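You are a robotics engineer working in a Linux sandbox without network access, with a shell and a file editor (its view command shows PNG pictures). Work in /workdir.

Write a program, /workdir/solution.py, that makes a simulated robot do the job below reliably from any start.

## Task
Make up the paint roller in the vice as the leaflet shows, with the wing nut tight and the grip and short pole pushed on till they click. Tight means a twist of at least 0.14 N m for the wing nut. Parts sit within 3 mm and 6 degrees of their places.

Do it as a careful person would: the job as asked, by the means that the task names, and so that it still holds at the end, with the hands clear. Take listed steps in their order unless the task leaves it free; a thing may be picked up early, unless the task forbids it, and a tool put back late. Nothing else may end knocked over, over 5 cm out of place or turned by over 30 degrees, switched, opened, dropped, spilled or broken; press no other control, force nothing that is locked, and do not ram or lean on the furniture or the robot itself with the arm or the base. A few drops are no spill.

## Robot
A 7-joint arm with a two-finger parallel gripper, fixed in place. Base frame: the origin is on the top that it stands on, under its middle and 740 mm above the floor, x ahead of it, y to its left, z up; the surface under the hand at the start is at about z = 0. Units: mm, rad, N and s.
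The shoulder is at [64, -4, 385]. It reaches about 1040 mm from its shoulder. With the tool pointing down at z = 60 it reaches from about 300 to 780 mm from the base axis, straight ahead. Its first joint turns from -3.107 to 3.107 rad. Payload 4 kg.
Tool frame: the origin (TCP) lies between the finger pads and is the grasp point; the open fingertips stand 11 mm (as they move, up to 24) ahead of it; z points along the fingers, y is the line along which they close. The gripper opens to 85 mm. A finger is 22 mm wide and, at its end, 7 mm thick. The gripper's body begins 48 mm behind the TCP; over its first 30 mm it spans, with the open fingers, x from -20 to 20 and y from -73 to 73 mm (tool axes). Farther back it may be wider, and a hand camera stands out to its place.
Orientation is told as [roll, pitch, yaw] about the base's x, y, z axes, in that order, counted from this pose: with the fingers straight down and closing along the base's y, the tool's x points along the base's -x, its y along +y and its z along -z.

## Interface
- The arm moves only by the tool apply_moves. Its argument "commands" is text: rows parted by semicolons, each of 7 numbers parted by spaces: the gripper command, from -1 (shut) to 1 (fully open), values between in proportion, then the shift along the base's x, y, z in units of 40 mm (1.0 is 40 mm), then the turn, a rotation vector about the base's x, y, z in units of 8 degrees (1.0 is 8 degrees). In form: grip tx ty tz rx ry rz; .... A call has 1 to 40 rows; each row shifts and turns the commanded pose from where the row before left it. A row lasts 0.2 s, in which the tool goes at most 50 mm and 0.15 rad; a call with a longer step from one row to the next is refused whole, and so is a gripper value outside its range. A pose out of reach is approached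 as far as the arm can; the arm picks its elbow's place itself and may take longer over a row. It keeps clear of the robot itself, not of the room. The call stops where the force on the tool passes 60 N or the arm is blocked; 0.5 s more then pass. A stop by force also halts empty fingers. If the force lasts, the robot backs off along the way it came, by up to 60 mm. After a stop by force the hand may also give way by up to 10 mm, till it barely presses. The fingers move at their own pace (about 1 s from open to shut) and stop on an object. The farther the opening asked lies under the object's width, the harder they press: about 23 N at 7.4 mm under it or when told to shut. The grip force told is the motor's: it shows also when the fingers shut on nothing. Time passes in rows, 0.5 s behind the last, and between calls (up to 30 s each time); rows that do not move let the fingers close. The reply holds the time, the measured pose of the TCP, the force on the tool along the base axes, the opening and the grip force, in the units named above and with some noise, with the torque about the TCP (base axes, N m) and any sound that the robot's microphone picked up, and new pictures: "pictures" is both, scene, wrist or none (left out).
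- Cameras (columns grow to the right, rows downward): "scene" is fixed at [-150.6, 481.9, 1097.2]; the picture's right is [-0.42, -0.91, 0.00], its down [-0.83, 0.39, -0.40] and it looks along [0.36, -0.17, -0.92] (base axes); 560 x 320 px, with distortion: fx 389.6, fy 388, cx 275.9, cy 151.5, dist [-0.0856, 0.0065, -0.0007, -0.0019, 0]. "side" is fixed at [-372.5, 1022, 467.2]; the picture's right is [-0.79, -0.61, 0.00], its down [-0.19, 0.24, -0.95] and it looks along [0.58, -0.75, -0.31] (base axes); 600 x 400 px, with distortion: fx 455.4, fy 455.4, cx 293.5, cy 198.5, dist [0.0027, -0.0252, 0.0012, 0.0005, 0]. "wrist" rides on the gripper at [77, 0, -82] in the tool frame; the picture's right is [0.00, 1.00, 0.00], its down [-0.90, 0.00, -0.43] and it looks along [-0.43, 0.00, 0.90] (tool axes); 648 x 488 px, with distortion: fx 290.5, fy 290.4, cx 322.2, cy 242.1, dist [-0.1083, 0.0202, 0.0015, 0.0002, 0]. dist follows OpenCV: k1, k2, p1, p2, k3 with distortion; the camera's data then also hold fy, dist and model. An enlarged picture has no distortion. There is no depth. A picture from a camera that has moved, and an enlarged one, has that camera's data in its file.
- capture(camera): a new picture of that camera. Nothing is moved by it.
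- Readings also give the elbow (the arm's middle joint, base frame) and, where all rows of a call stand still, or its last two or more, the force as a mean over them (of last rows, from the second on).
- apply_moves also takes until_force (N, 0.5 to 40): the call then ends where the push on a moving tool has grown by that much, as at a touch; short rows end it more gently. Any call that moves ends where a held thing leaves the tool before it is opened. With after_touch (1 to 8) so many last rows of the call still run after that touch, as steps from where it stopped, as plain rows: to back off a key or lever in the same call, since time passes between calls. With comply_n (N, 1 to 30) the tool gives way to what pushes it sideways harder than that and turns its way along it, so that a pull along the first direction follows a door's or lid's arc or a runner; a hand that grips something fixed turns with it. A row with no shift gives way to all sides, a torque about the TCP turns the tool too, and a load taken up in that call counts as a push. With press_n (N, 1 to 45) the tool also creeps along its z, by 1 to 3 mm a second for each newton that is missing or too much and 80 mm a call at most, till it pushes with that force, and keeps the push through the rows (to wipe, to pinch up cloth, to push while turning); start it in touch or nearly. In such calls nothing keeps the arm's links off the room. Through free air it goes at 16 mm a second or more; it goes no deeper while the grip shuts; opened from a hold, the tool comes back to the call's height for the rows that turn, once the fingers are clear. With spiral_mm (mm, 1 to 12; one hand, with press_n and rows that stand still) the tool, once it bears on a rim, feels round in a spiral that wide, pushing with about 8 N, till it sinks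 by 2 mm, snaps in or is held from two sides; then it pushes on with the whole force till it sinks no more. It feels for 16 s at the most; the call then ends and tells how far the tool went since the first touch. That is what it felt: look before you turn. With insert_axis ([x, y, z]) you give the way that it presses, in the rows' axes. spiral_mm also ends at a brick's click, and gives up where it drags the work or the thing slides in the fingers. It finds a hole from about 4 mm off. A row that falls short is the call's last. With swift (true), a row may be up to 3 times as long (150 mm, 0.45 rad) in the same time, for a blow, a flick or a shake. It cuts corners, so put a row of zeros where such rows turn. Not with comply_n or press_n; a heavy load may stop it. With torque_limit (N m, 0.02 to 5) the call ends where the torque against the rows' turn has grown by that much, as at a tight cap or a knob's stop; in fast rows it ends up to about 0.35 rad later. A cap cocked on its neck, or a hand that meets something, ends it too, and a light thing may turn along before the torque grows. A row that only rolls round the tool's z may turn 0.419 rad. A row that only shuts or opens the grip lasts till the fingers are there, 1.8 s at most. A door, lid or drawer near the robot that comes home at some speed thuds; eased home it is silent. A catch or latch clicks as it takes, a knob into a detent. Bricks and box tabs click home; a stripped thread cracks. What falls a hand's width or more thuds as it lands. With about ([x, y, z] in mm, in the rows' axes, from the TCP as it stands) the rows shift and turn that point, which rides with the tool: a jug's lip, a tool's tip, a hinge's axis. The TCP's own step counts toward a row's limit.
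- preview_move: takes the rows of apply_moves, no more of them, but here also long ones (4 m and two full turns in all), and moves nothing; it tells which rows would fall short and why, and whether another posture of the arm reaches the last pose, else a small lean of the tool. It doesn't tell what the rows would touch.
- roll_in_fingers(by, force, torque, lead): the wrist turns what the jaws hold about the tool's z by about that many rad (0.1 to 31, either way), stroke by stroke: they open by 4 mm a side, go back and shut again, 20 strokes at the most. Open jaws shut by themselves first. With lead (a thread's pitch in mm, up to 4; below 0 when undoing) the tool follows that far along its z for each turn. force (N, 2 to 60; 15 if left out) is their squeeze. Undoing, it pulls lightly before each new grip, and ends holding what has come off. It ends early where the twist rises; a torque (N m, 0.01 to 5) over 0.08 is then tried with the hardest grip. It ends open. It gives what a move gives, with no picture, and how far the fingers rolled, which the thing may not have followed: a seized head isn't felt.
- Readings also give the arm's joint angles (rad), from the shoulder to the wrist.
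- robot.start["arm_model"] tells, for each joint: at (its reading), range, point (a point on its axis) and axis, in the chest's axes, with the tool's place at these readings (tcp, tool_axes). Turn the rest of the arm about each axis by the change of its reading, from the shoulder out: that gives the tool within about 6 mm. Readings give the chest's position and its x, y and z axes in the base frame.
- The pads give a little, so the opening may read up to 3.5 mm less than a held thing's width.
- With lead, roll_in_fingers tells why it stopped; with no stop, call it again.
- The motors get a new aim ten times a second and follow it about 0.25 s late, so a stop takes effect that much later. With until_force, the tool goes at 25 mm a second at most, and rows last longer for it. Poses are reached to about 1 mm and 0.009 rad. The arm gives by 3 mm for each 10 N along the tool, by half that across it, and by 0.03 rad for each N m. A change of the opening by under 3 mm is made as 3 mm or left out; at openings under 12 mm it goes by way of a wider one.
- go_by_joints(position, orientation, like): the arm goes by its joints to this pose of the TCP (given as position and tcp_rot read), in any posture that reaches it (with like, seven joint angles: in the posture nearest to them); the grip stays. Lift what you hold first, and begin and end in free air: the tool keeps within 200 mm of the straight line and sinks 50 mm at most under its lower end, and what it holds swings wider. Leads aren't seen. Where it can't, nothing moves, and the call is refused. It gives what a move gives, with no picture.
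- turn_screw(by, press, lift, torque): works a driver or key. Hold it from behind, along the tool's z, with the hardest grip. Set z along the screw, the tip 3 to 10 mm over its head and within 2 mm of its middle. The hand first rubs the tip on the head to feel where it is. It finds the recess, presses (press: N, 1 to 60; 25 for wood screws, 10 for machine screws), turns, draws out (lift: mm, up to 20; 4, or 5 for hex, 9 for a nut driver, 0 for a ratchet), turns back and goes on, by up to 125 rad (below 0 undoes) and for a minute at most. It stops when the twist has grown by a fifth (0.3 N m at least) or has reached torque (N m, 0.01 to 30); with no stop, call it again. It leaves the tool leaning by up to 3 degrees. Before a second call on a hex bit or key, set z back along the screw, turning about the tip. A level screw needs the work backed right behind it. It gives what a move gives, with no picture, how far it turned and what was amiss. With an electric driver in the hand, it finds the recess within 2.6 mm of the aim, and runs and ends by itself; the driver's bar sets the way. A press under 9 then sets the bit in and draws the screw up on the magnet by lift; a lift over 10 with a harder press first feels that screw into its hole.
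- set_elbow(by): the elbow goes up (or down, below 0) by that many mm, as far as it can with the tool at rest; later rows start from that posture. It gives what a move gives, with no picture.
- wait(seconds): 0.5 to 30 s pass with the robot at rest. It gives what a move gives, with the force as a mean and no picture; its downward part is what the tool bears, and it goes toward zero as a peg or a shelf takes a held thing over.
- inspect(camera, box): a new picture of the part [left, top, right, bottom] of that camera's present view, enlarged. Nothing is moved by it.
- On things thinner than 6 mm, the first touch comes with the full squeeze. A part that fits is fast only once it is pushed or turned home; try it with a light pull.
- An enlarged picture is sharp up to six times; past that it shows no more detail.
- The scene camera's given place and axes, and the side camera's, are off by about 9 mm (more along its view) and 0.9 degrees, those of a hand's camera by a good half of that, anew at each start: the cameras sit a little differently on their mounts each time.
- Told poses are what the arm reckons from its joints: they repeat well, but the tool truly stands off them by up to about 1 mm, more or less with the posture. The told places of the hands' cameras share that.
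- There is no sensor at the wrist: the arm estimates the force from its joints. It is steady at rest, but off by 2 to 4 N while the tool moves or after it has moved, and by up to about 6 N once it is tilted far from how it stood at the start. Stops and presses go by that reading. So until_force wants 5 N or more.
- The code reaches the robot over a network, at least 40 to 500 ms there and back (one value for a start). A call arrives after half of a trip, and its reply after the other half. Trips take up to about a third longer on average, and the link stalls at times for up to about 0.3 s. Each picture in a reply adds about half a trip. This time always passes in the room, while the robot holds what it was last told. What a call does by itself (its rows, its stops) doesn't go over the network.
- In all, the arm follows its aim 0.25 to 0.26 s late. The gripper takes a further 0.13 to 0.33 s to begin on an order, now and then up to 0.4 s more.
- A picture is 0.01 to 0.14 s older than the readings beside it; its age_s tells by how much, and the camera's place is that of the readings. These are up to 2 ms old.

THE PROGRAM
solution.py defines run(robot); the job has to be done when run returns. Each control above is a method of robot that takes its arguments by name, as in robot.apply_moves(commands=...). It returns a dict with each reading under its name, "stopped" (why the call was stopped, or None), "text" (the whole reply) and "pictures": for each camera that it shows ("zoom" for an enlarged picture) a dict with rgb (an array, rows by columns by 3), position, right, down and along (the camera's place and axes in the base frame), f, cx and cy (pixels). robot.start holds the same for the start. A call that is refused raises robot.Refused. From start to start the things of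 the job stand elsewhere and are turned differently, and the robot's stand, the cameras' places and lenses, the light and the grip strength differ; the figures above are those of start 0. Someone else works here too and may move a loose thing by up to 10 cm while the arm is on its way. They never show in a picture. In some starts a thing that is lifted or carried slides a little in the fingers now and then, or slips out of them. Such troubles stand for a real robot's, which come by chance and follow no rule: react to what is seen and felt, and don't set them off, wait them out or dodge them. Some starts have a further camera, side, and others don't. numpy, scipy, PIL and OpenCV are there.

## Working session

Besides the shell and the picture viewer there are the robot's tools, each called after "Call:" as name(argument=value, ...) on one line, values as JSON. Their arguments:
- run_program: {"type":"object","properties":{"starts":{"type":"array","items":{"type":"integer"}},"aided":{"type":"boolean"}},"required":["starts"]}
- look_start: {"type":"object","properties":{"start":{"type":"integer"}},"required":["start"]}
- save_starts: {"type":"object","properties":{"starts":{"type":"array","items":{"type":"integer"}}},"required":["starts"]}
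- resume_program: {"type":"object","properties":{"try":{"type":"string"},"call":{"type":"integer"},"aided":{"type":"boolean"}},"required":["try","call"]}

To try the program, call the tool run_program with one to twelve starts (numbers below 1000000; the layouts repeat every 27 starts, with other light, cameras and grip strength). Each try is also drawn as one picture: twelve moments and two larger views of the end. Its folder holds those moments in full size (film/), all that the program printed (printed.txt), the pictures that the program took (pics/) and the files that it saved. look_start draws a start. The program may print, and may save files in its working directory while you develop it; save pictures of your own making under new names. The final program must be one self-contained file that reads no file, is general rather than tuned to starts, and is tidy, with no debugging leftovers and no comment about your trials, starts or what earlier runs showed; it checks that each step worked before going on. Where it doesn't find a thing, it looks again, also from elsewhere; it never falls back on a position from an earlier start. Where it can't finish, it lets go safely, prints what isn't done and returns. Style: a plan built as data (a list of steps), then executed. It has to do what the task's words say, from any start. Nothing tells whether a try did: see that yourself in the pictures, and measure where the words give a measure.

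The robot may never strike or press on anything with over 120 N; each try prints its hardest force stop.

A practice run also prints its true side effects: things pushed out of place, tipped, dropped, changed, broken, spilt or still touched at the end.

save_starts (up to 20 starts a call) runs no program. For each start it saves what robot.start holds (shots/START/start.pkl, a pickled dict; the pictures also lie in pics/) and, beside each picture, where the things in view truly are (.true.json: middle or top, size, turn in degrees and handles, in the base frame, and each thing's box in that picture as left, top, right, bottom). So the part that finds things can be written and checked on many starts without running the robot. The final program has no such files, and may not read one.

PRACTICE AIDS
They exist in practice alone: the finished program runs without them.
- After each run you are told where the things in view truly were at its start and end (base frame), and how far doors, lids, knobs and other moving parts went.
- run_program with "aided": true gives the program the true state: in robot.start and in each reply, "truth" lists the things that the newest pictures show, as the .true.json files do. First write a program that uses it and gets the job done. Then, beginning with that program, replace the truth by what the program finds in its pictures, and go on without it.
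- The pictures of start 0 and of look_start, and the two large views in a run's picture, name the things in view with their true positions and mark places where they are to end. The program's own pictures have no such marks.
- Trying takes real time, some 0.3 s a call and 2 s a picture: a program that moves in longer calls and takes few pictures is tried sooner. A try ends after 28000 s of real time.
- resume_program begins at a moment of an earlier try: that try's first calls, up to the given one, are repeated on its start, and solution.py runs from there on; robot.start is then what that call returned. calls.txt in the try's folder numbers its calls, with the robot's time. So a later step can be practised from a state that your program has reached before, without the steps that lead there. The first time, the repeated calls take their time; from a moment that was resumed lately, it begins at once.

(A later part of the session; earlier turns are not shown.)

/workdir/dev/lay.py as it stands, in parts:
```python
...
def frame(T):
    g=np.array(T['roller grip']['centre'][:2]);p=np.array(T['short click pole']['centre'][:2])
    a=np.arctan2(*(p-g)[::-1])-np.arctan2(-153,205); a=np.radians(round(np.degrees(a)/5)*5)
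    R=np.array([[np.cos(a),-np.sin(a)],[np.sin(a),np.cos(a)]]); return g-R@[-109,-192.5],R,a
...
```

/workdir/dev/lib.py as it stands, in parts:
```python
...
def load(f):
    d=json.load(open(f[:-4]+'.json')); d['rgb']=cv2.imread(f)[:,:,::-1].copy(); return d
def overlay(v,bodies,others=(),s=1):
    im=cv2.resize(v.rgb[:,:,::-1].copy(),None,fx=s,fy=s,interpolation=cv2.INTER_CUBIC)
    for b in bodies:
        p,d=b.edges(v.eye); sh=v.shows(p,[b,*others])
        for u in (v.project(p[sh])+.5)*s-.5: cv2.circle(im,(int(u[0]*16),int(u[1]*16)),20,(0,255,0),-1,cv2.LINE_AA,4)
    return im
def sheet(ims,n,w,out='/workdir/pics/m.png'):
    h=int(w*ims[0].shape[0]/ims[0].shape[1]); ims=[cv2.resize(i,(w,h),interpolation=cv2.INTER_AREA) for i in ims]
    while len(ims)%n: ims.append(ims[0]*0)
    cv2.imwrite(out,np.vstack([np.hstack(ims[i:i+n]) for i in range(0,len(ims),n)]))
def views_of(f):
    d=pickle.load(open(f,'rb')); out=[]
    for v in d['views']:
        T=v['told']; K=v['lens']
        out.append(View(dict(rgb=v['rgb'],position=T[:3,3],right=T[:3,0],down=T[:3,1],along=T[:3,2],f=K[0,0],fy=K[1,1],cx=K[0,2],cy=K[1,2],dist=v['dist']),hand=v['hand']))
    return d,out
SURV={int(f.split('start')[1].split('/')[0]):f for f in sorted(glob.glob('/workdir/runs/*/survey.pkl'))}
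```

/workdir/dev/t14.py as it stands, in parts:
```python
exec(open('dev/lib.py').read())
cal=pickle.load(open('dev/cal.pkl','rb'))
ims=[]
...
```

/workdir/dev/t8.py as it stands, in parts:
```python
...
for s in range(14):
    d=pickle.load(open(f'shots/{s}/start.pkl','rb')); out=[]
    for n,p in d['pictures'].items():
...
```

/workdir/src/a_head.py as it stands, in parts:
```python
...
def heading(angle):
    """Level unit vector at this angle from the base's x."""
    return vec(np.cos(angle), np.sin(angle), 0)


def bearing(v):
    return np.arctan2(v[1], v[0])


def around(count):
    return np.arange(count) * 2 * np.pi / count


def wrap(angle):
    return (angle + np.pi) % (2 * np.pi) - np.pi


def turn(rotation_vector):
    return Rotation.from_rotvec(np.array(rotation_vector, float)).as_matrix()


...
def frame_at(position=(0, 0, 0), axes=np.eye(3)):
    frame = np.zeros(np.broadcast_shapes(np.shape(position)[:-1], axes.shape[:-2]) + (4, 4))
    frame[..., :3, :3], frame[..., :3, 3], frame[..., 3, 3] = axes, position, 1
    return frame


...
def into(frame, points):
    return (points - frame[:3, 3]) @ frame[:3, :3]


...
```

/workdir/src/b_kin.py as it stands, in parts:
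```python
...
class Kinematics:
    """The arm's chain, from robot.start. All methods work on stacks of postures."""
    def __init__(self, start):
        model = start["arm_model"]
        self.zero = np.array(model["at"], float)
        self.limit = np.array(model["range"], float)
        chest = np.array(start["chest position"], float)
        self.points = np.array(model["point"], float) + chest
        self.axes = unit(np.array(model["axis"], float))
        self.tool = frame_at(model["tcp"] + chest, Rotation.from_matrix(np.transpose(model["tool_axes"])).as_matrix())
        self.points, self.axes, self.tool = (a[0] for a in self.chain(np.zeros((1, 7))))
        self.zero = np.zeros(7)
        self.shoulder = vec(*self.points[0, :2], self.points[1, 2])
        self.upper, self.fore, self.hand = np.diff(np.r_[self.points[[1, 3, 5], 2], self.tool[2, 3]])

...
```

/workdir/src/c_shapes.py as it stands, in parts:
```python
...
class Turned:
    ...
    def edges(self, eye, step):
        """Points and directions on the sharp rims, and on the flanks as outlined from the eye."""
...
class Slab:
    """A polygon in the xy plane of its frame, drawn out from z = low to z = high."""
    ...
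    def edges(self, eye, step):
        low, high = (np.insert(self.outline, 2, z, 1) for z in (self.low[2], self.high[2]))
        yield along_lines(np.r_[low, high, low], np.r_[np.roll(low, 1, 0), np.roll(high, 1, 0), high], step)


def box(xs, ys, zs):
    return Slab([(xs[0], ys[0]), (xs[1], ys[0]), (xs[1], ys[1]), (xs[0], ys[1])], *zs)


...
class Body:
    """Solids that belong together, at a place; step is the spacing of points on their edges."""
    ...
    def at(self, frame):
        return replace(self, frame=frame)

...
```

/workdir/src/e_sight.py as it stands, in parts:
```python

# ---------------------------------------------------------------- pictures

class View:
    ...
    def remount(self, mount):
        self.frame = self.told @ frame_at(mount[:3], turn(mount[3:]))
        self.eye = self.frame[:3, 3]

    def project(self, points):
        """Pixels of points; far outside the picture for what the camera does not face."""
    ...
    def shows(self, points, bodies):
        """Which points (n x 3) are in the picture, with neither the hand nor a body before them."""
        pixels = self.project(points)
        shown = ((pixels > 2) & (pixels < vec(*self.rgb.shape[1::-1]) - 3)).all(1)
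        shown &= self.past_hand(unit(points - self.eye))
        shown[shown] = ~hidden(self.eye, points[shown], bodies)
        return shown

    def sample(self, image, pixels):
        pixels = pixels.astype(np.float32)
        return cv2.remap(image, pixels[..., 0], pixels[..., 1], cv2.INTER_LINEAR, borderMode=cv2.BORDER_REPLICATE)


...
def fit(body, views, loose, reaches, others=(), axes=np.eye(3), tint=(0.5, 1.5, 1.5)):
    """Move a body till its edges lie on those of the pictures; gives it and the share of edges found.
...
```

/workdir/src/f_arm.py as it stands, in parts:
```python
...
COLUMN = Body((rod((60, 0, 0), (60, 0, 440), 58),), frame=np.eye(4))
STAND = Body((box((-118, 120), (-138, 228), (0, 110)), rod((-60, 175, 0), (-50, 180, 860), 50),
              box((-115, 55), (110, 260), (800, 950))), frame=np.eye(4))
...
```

View /workdir/pics/m.png

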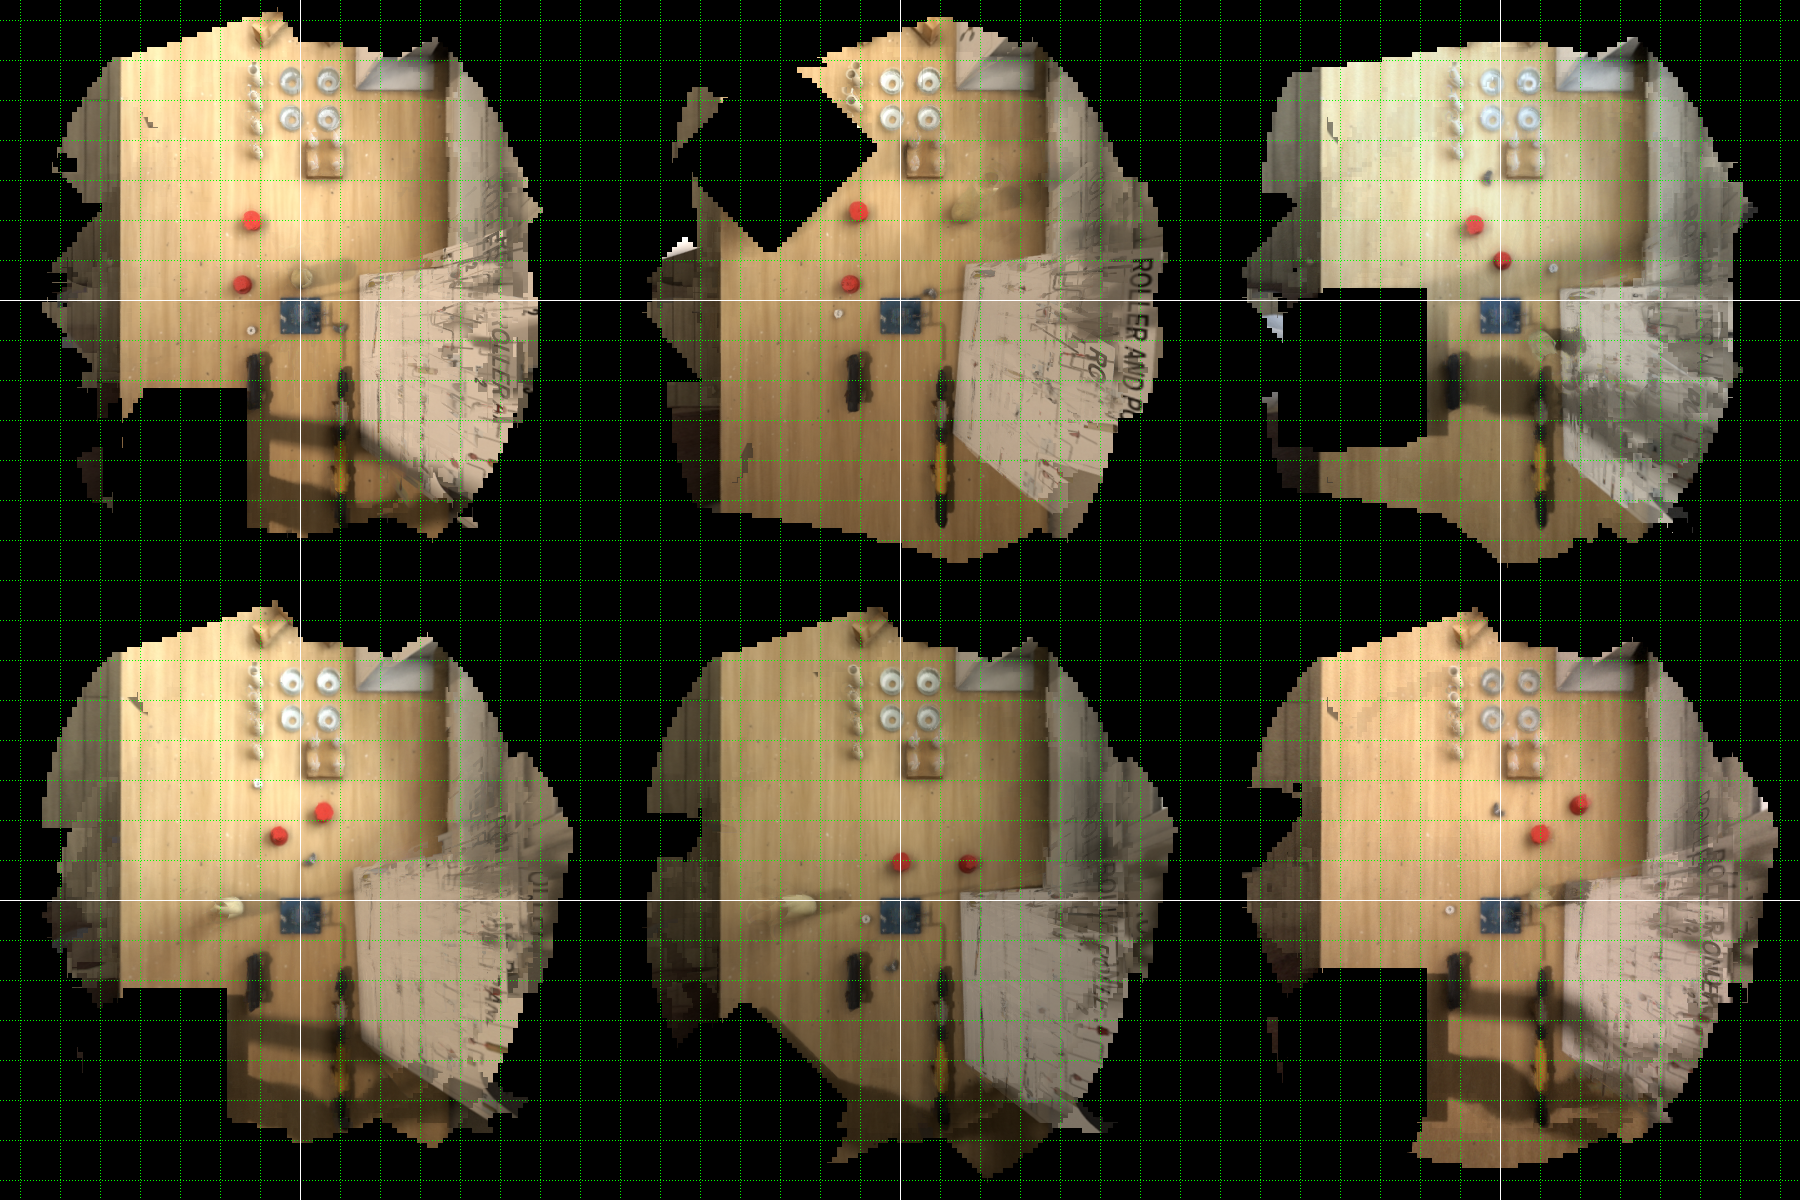

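View /workdir/pics/m2.png

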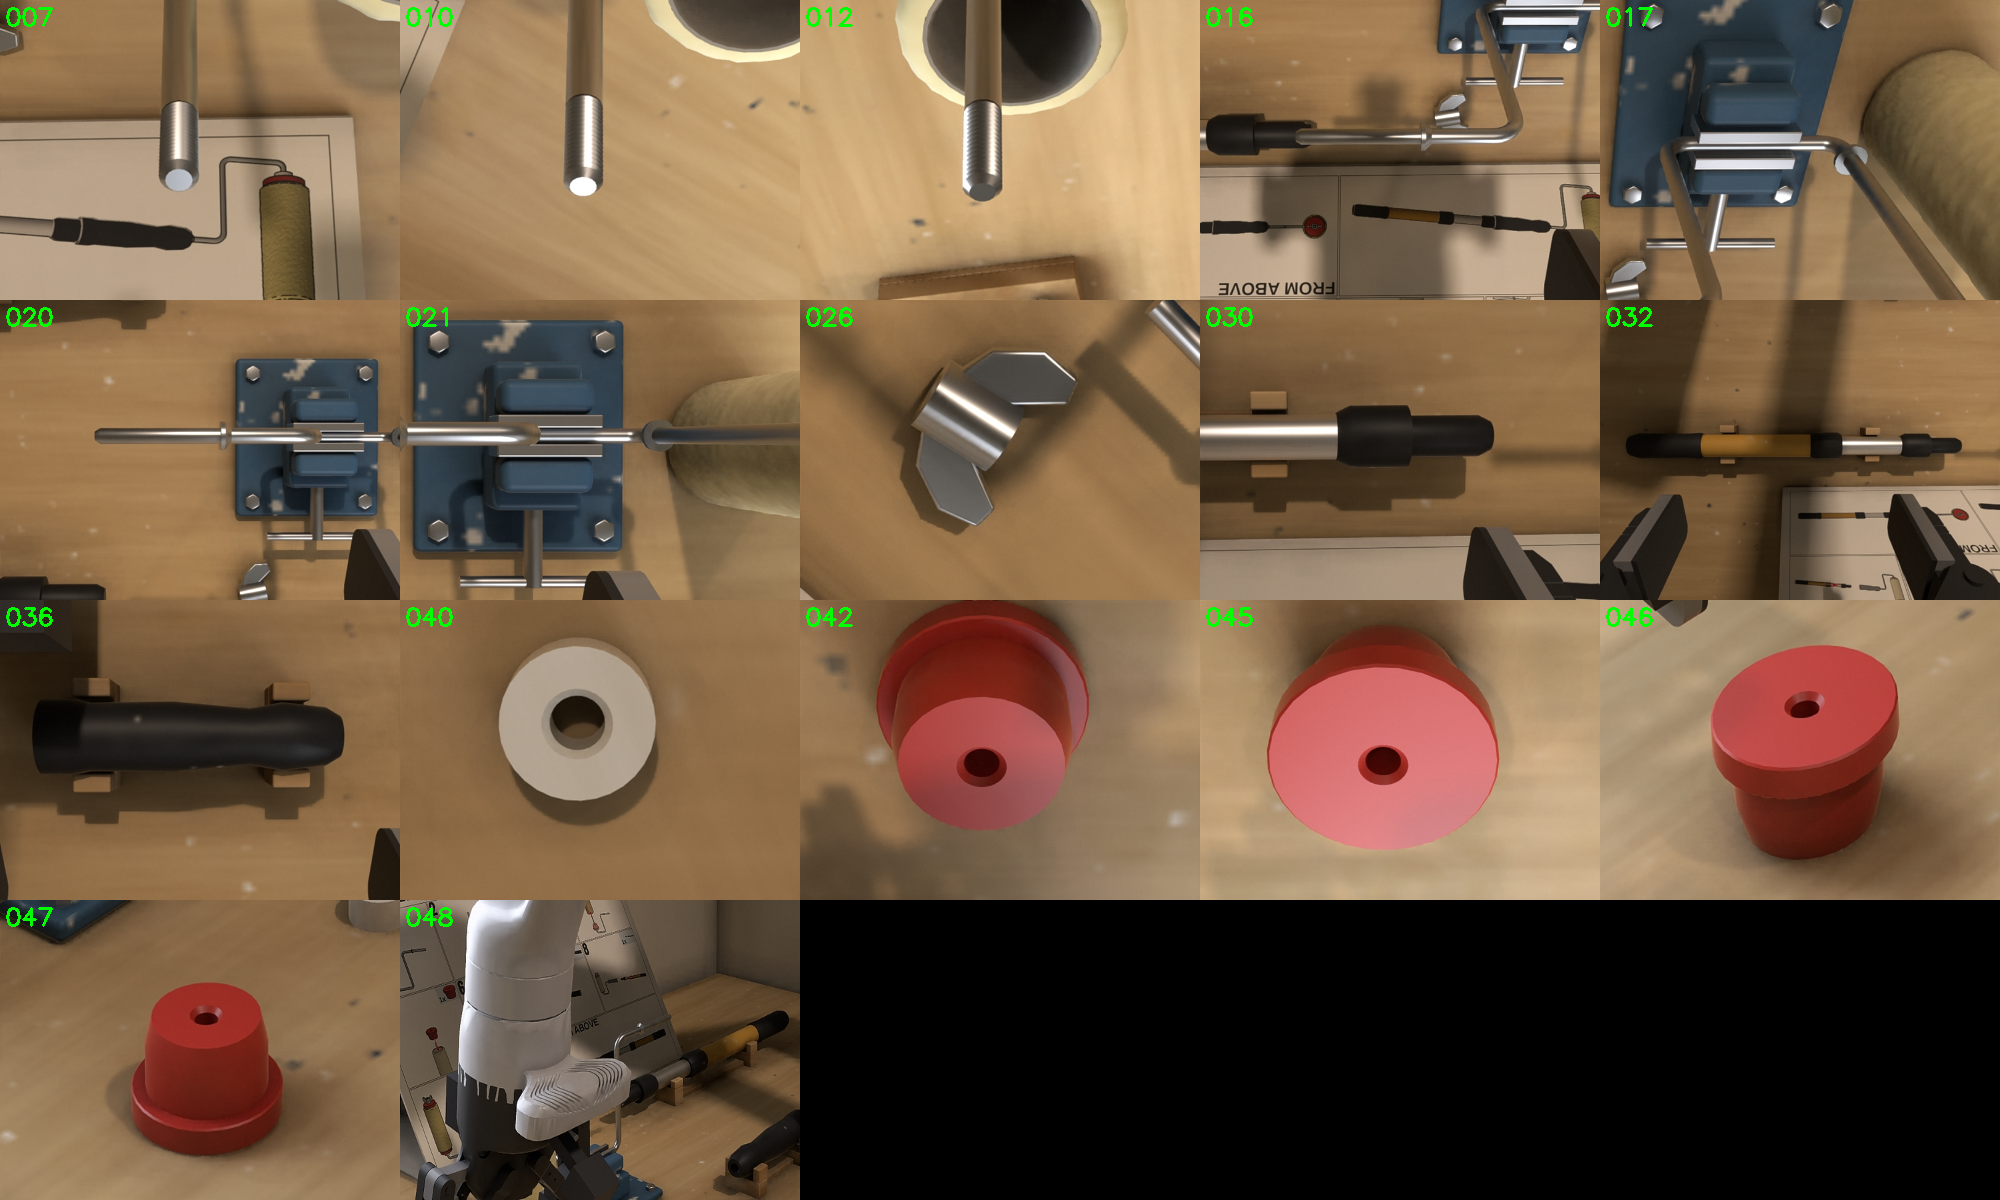

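```bash
cd /workdir && cat > dev/t15.py <<'E'
exec(open('dev/lib.py').read())
cal=pickle.load(open('dev/cal.pkl','rb'))
for s in range(14):
    d=pickle.load(open(f'shots/{s}/start.pkl','rb')); print(s,d['chest position'],Kinematics(d).shoulder,{k:np.round(p['position']) for k,p in d['pictures'].items()})
ims=[]
for s in (0,1,9,8):
    d,V=views_of(SURV[s]); m,B=cal[s]
    sc=[]
    for v in V[2:]:
        v.remount(m); p,_=STAND.edges(v.eye); sc.append(v.shows(p[p[:,2]<120],[STAND]).sum())
    for k in np.argsort(sc)[::-1][:3]: ims.append(overlay(V[2+k],[replace(STAND,step=20)]))
sheet(ims,3,648)
E
python3 dev/t15.py
```

```text
0 [0.2, 0.1, 385.0] [ 60.2   0.1 385. ] {'scene': array([-151.,  482., 1097.]), 'wrist': array([281., 285., 564.]), 'side': array([-372., 1022.,  467.])}
1 [-0.2, -0.1, 384.7] [ 59.8  -0.1 384.7] {'scene': array([ 273., -315., 1145.]), 'wrist': array([317., 238., 512.]), 'side': array([ 85., 616., 568.])}
2 [0.1, 0.0, 384.7] [ 60.1   0.  384.7] {'scene': array([-350.,  460., 1451.]), 'wrist': array([189., 361., 492.]), 'side': array([-493., 1415.,  666.])}
3 [0.1, 0.0, 384.9] [ 60.1   0.  384.9] {'scene': array([ -95.,  257., 1113.]), 'wrist': array([411., 240., 487.]), 'side': array([-328., 1407.,  719.])}
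4 [-0.1, -0.0, 384.9] [ 59.9   0.  384.9] {'scene': array([ 58., 495., 712.]), 'wrist': array([ 369., -310.,  471.]), 'side': array([121., 740., 403.])}
5 [-0.1, 0.1, 384.7] [ 59.9   0.1 384.7] {'scene': array([ 157.,  409., 1158.]), 'wrist': array([339., 184., 472.]), 'side': array([-173., 1083.,  418.])}
6 [0.1, -0.0, 384.8] [ 60.1   0.  384.8] {'scene': array([-340.,  395., 1432.]), 'wrist': array([350., 227., 525.]), 'side': array([-559., 1392.,  516.])}
7 [-0.1, 0.0, 384.7] [ 59.9   0.  384.7] {'scene': array([ -90.,  258., 1144.]), 'wrist': array([436., 178., 524.]), 'side': array([ -98., 1138.,  435.])}
8 [-0.1, -0.0, 384.9] [ 59.9   0.  384.9] {'scene': array([ 332.,  619., 1514.]), 'wrist': array([ 84., 431., 467.]), 'side': array([-448., 1060.,  441.])}
9 [0.0, -0.0, 384.9] [ 60.    0.  384.9] {'scene': array([ -56.,  227., 1128.]), 'wrist': array([375.,  -6., 502.]), 'side': array([-376.,  722.,  572.])}
10 [0.0, -0.1, 384.9] [ 60.   -0.1 384.9] {'scene': array([ 156.,  454., 1453.]), 'wrist': array([370., 107., 506.]), 'side': array([652., 938., 410.])}
11 [-0.0, -0.1, 384.8] [ 60.   -0.1 384.8] {'scene': array([  22.,  515., 1179.]), 'wrist': array([-52., 440., 486.]), 'side': array([-221., 1149.,  573.])}
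12 [-0.0, 0.0, 384.8] [ 60.    0.  384.8] {'scene': array([ 342.,  347., 1125.]), 'wrist': array([ 70., 436., 509.]), 'side': array([-324.,  938.,  530.])}
13 [0.1, -0.1, 384.8] [ 60.1  -0.1 384.8] {'scene': array([-265.,  449., 1418.]), 'wrist': array([372.,  94., 559.]), 'side': array([-378.,  960.,  426.])}
```

View /workdir/pics/m.png

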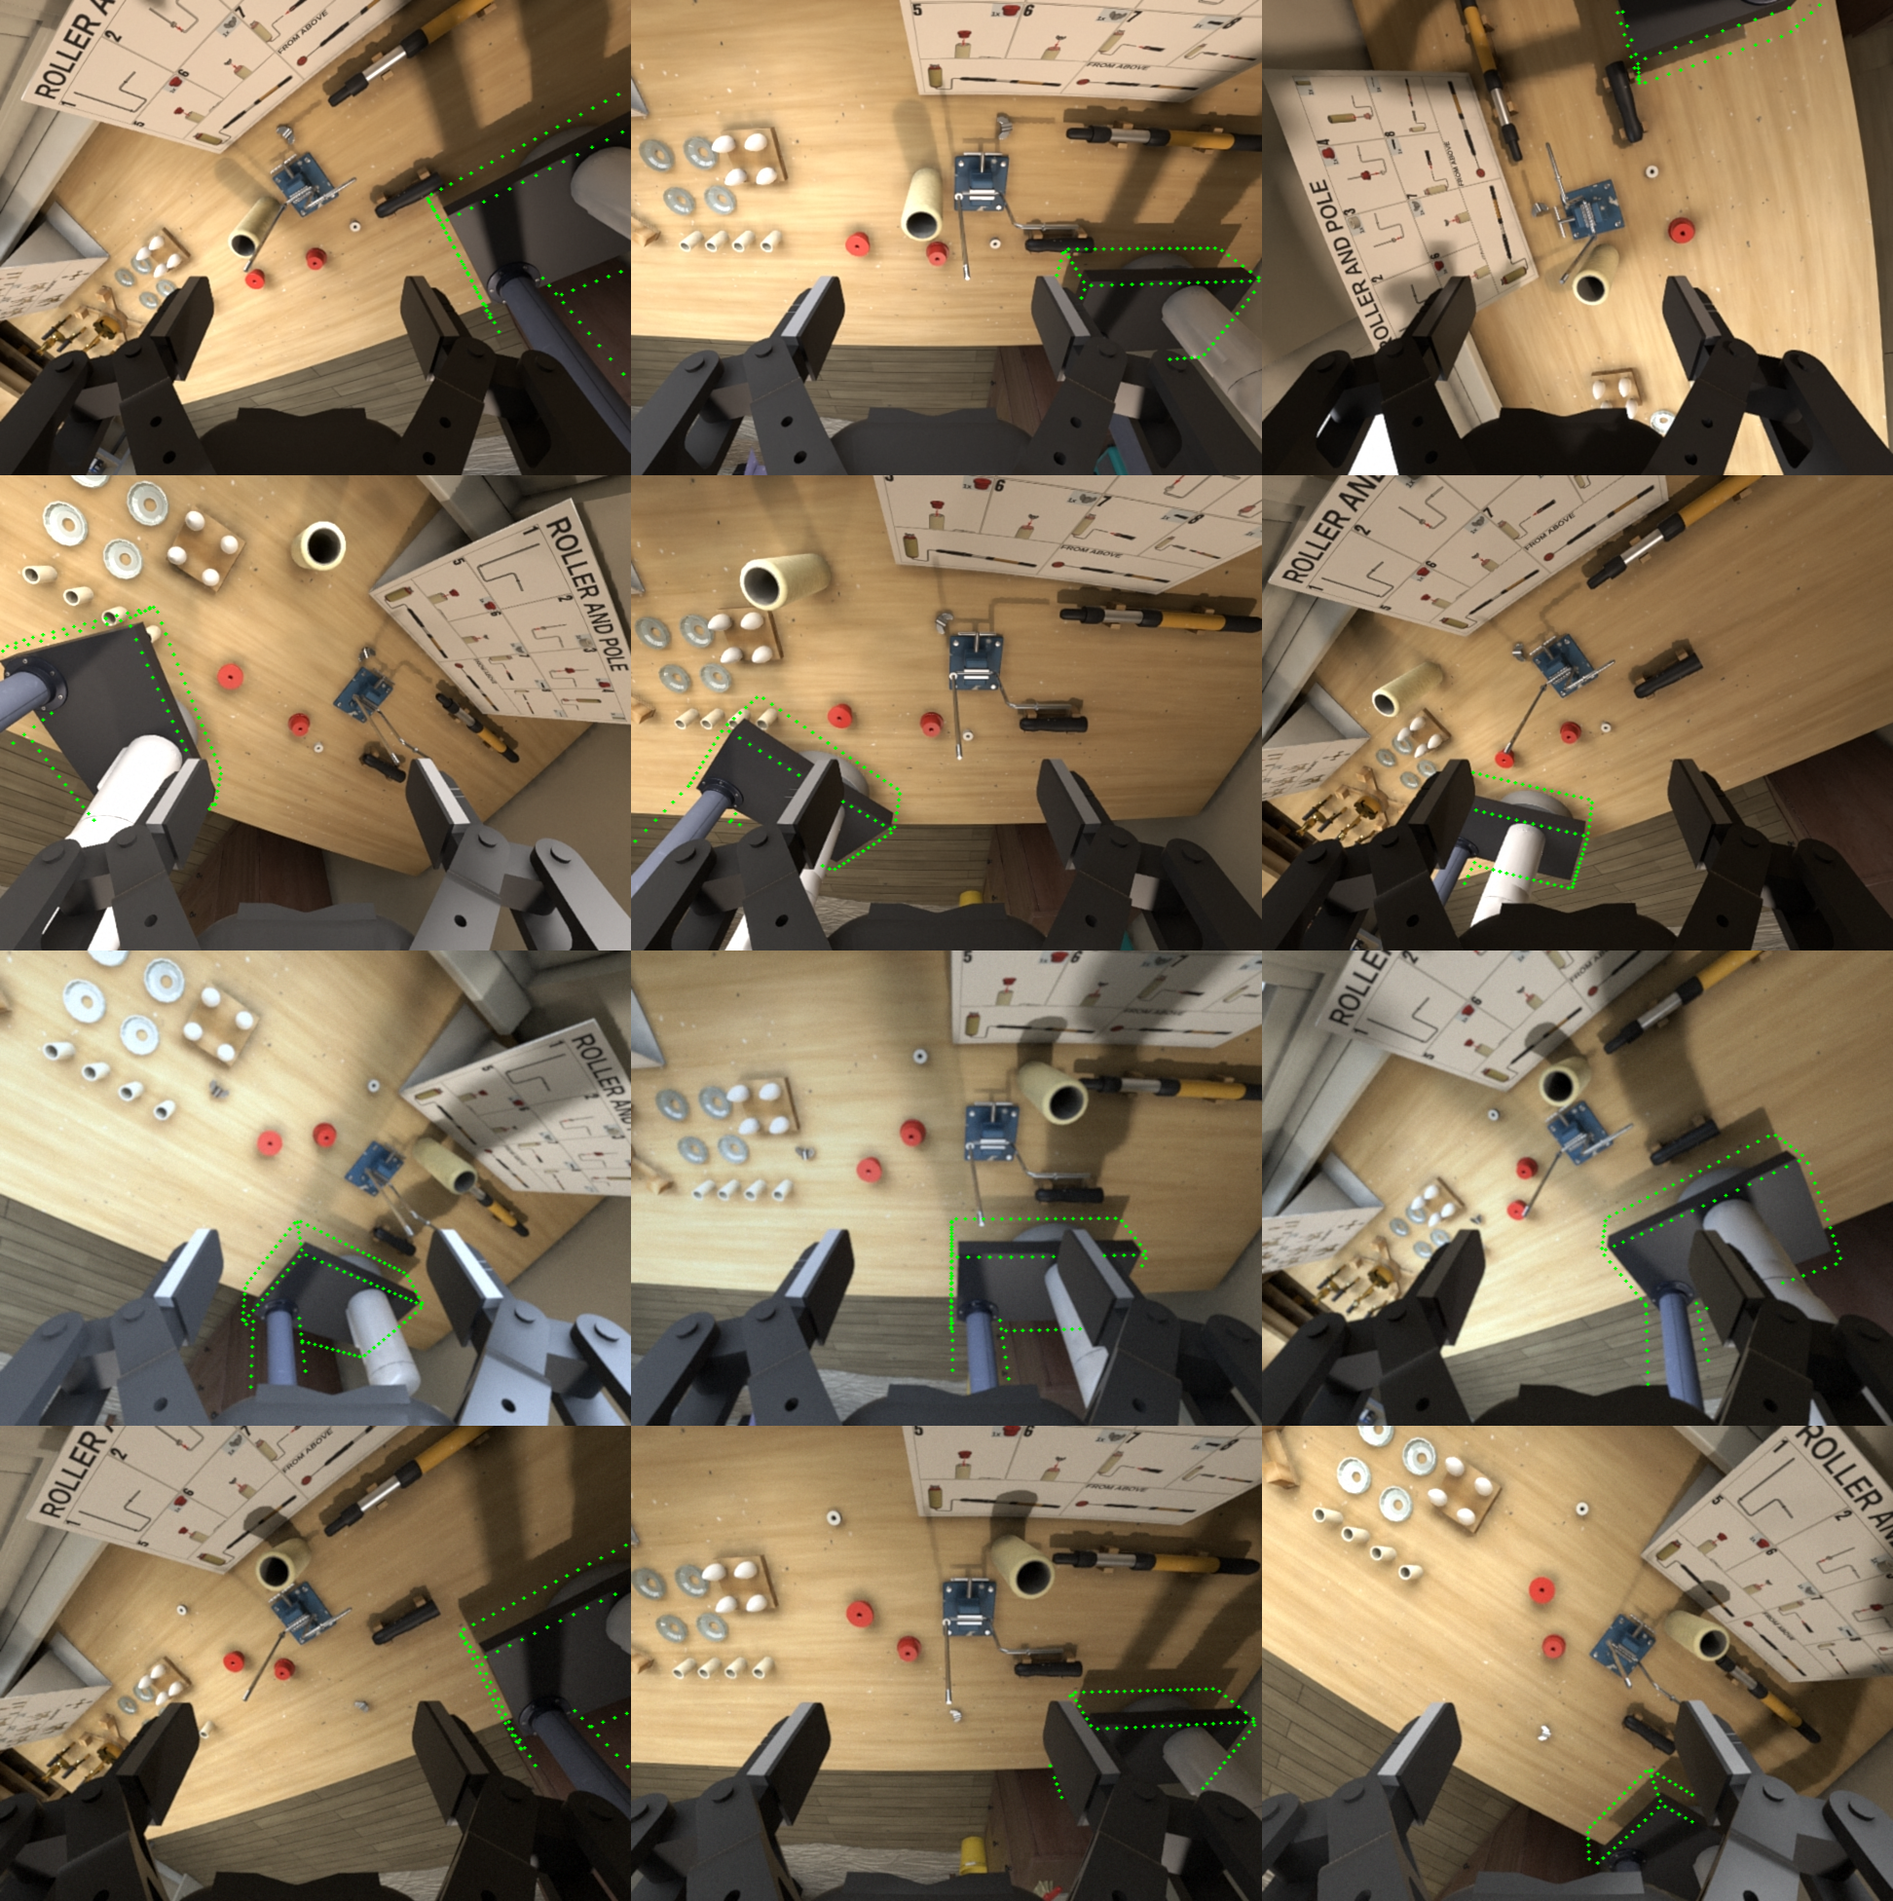

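```bash
cd /workdir && python3 - <<'E'
import re
p='src/f_arm.py'; s=open(p).read()
s=s.replace("box((-118, 120), (-138, 228), (0, 110))","box((-112, 112), (-132, 222), (0, 102))")
open(p,'w').write(s)
E
cat > dev/t16.py <<'E'
exec(open('dev/lib.py').read())
cal=pickle.load(open('dev/cal.pkl','rb'))
def board(w,h,tilt,th=2):
    return Body((Slab([(0,-w/2),(h,-w/2),(h,w/2),(0,w/2)],-th,0,frame_at((0,0,1.5),turn(-tilt*Y))),),12.)
D={}
for s in cal:
    d,V=views_of(SURV[s]); m,B=cal[s]; W=V[2:]
    for v in W: v.remount(m)
    t0=time.time()
    res=[fit(board(420,305,1.052).at(B@frame_at((145,y,0))),W,(15,15,0,0,0,.04),(20,14,10,6,4,2),tint=(.2,1.5,1.5)) for y in (-175,-145,-115)]
    print(s,[(into(B,b.frame[:3,3]).round(1)[:2].tolist(),round(np.degrees(wrap(bearing(b.frame[:,0])-bearing(B[:,0]))),1),round(sc,2)) for b,sc in res],round(time.time()-t0,1))
    D[s]=(W,max(res,key=lambda r:r[1])[0].frame)
def ev(p): return np.mean([fit(board(*p).at(F),W,(5,5,0,0,0,.02),(5,3,2),tint=(.2,1.5,1.5))[1] for s,(W,F) in D.items() if s in (0,1,9,7)])
p=np.array([420,305,1.052]); best=ev(p); print(best)
for st in (4,2,1):
  for rep in range(2):
    for i,k in enumerate((1,1,.003)):
      for sg in (1,-1):
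        q=p.copy(); q[i]+=sg*st*k; r=ev(q)
        if r>best: p,best=q,r
  print(p.tolist(),best)
E
python3 dev/t16.py
```

```text
0 [([147.6, -168.7], np.float64(0.5), 0.44), ([147.3, -149.1], np.float64(0.4), 0.58), ([147.2, -129.1], np.float64(0.4), 0.39)] 0.3
1 [([142.5, -156.9], np.float64(-4.2), 0.41), ([144.8, -122.5], np.float64(-4.4), 0.51), ([144.8, -122.5], np.float64(-4.4), 0.51)] 0.3
2 [([151.7, -166.3], np.float64(2.7), 0.53), ([151.7, -166.3], np.float64(2.7), 0.53), ([149.9, -124.3], np.float64(2.6), 0.35)] 0.3
3 [([143.2, -159.0], np.float64(-1.2), 0.58), ([143.2, -158.9], np.float64(-1.2), 0.58), ([144.1, -121.4], np.float64(-1.2), 0.38)] 0.3
5 [([155.9, -171.5], np.float64(-0.1), 0.36), ([155.9, -145.7], np.float64(-0.1), 0.43), ([155.7, -111.2], np.float64(-0.3), 0.5)] 0.3
6 [([134.4, -173.2], np.float64(0.1), 0.49), ([134.6, -153.0], np.float64(0.0), 0.31), ([134.7, -111.0], np.float64(0.1), 0.28)] 0.3
7 [([156.2, -163.9], np.float64(-1.1), 0.41), ([156.2, -163.9], np.float64(-1.1), 0.41), ([157.0, -123.7], np.float64(-0.9), 0.26)] 0.3
8 [([154.9, -176.8], np.float64(1.6), 0.42), ([154.3, -157.1], np.float64(1.6), 0.53), ([153.5, -125.5], np.float64(1.6), 0.35)] 0.3
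9 [([151.2, -181.3], np.float64(1.2), 0.44), ([150.8, -153.4], np.float64(1.3), 0.27), ([150.0, -116.6], np.float64(1.4), 0.26)] 0.3
10 [([153.2, -191.6], np.float64(1.8), 0.53), ([151.9, -146.1], np.float64(1.8), 0.32), ([150.9, -111.3], np.float64(1.7), 0.29)] 0.3
11 [([141.3, -167.5], np.float64(2.8), 0.38), ([139.5, -132.8], np.float64(2.8), 0.45), ([139.5, -132.7], np.float64(2.8), 0.45)] 0.3
13 [([149.2, -173.9], np.float64(0.8), 0.37), ([148.7, -146.0], np.float64(0.9), 0.45), ([148.1, -111.2], np.float64(0.8), 0.51)] 0.3
0.4841519889233389
[424.0, 305.0, 1.052] 0.5258523765992428
[424.0, 305.0, 1.052] 0.5258523765992428
[424.0, 305.0, 1.052] 0.5258523765992428
```

```bash
cd /workdir && cat > dev/t17.py <<'E'
exec(open('dev/lib.py').read())
import warnings; warnings.simplefilter('ignore')
cal=pickle.load(open('dev/cal.pkl','rb'))
def truth(s):
    T={}
    for f in glob.glob(f'shots/{s}/pics/*.true.json'):
        for t in json.load(open(f))['things']:
            T[t['name']+(str(t['tilt']) if 'hub' in t['name'] else '')]=t
    return T
if __name__=='__main__':
 for s in (0,2,3,5,6,7,8,9,10,13):
    d,V=views_of(SURV[s]); m,B=cal[s]; W=V[2:]; T=truth(s)
    for v in W: v.remount(m)
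    out=[]
    def rel(pts,c):
        r=[]
        for v in W:
            ring=np.array([c*[1,1,0]+60*heading(a) for a in around(30)])
            sh=v.shows(pts,[STAND]); 
            if sh.all() and v.shows(ring,[STAND]).all():
                r.append(np.median(v.sample(v.tones,v.project(pts)[None])[0],0)-np.median(v.sample(v.tones,v.project(ring)[None])[0],0))
        return np.median(r,0) if r else np.zeros(3)
    ring=lambda c,r,z:np.array([[c[0],c[1],z]+r*heading(a) for a in around(12)])
    c=lambda n:np.array(T[n]['centre'],float)
    for n,r,z in (('spacer bush',7,10),('roller hub0',11,28),('roller hub180',14,28),('wing nut',4,12),('fleece sleeve',24,150),('fleece sleeve',10,150),('roller grip',6,42)):
        out.append(rel(ring(c(n),r,z),c(n)))
    cp=c('short click pole')-40*B[:3,1]; out.append(rel(ring(cp,5,41),cp))
    print(s,*out)
E
python3 dev/t17.py
```

```text
0 [ 0.37 -0.14 -0.25] [-0.36  0.71 -0.16] [-0.49  0.83 -0.13] [-0.15 -0.13 -0.26] [ 0.4  -0.11 -0.07] [-1.28 -0.06 -0.15] [0. 0. 0.] [0.18 0.09 0.38]
2 [ 0.33 -0.13 -0.24] [-0.39  0.73 -0.17] [-0.49  0.87 -0.13] [-0.26 -0.1  -0.23] [ 0.49 -0.12 -0.11] [-1.15 -0.09 -0.2 ] [-0.79 -0.15 -0.29] [0.23 0.09 0.4 ]
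3 [ 0.33 -0.13 -0.25] [-0.46  0.8  -0.14] [-0.52  0.89 -0.14] [-0.01 -0.15 -0.27] [ 0.42 -0.11 -0.09] [-1.16 -0.08 -0.19] [-0.83 -0.16 -0.3 ] [0.27 0.1  0.4 ]
5 [ 0.33 -0.13 -0.23] [-0.47  0.83 -0.17] [-0.53  0.89 -0.12] [-0.53 -0.08 -0.19] [ 0.36 -0.1  -0.09] [-1.38 -0.12 -0.21] [-0.59 -0.16 -0.29] [-0.03  0.08  0.39]
6 [ 0.36 -0.12 -0.24] [-0.49  0.83 -0.16] [-0.41  0.82 -0.17] [ 0.12 -0.15 -0.29] [ 0.43 -0.12 -0.12] [-0.87 -0.12 -0.21] [-0.79 -0.16 -0.28] [-0.03  0.09  0.43]
7 [ 0.26 -0.13 -0.23] [-0.37  0.69 -0.16] [-0.49  0.86 -0.14] [-0.27 -0.08 -0.19] [ 0.31 -0.1  -0.08] [-1.13 -0.1  -0.21] [-0.66 -0.16 -0.3 ] [0.06 0.08 0.38]
8 [ 0.26 -0.13 -0.25] [-0.4   0.77 -0.17] [-0.51  0.88 -0.13] [ 0.17 -0.15 -0.29] [ 0.38 -0.1  -0.06] [-1.4  -0.12 -0.22] [-0.8  -0.16 -0.29] [0.25 0.09 0.37]
9 [ 0.25 -0.12 -0.23] [-0.5   0.86 -0.11] [-0.47  0.81 -0.13] [-0.54 -0.01 -0.14] [ 0.41 -0.1  -0.05] [-1.07 -0.1  -0.21] [-0.81 -0.14 -0.3 ] [0.01 0.07 0.4 ]
10 [ 0.4  -0.13 -0.25] [-0.43  0.73 -0.19] [-0.52  0.89 -0.15] [-0.2  -0.15 -0.25] [ 0.23 -0.1  -0.08] [-1.14 -0.14 -0.23] [-0.82 -0.16 -0.29] [0.04 0.09 0.39]
13 [ 0.32 -0.13 -0.25] [-0.36  0.75 -0.18] [-0.49  0.9  -0.13] [-0.57 -0.1  -0.21] [ 0.41 -0.15 -0.23] [-0.86 -0.1  -0.15] [-0.67 -0.16 -0.29] [0.01 0.08 0.38]
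```

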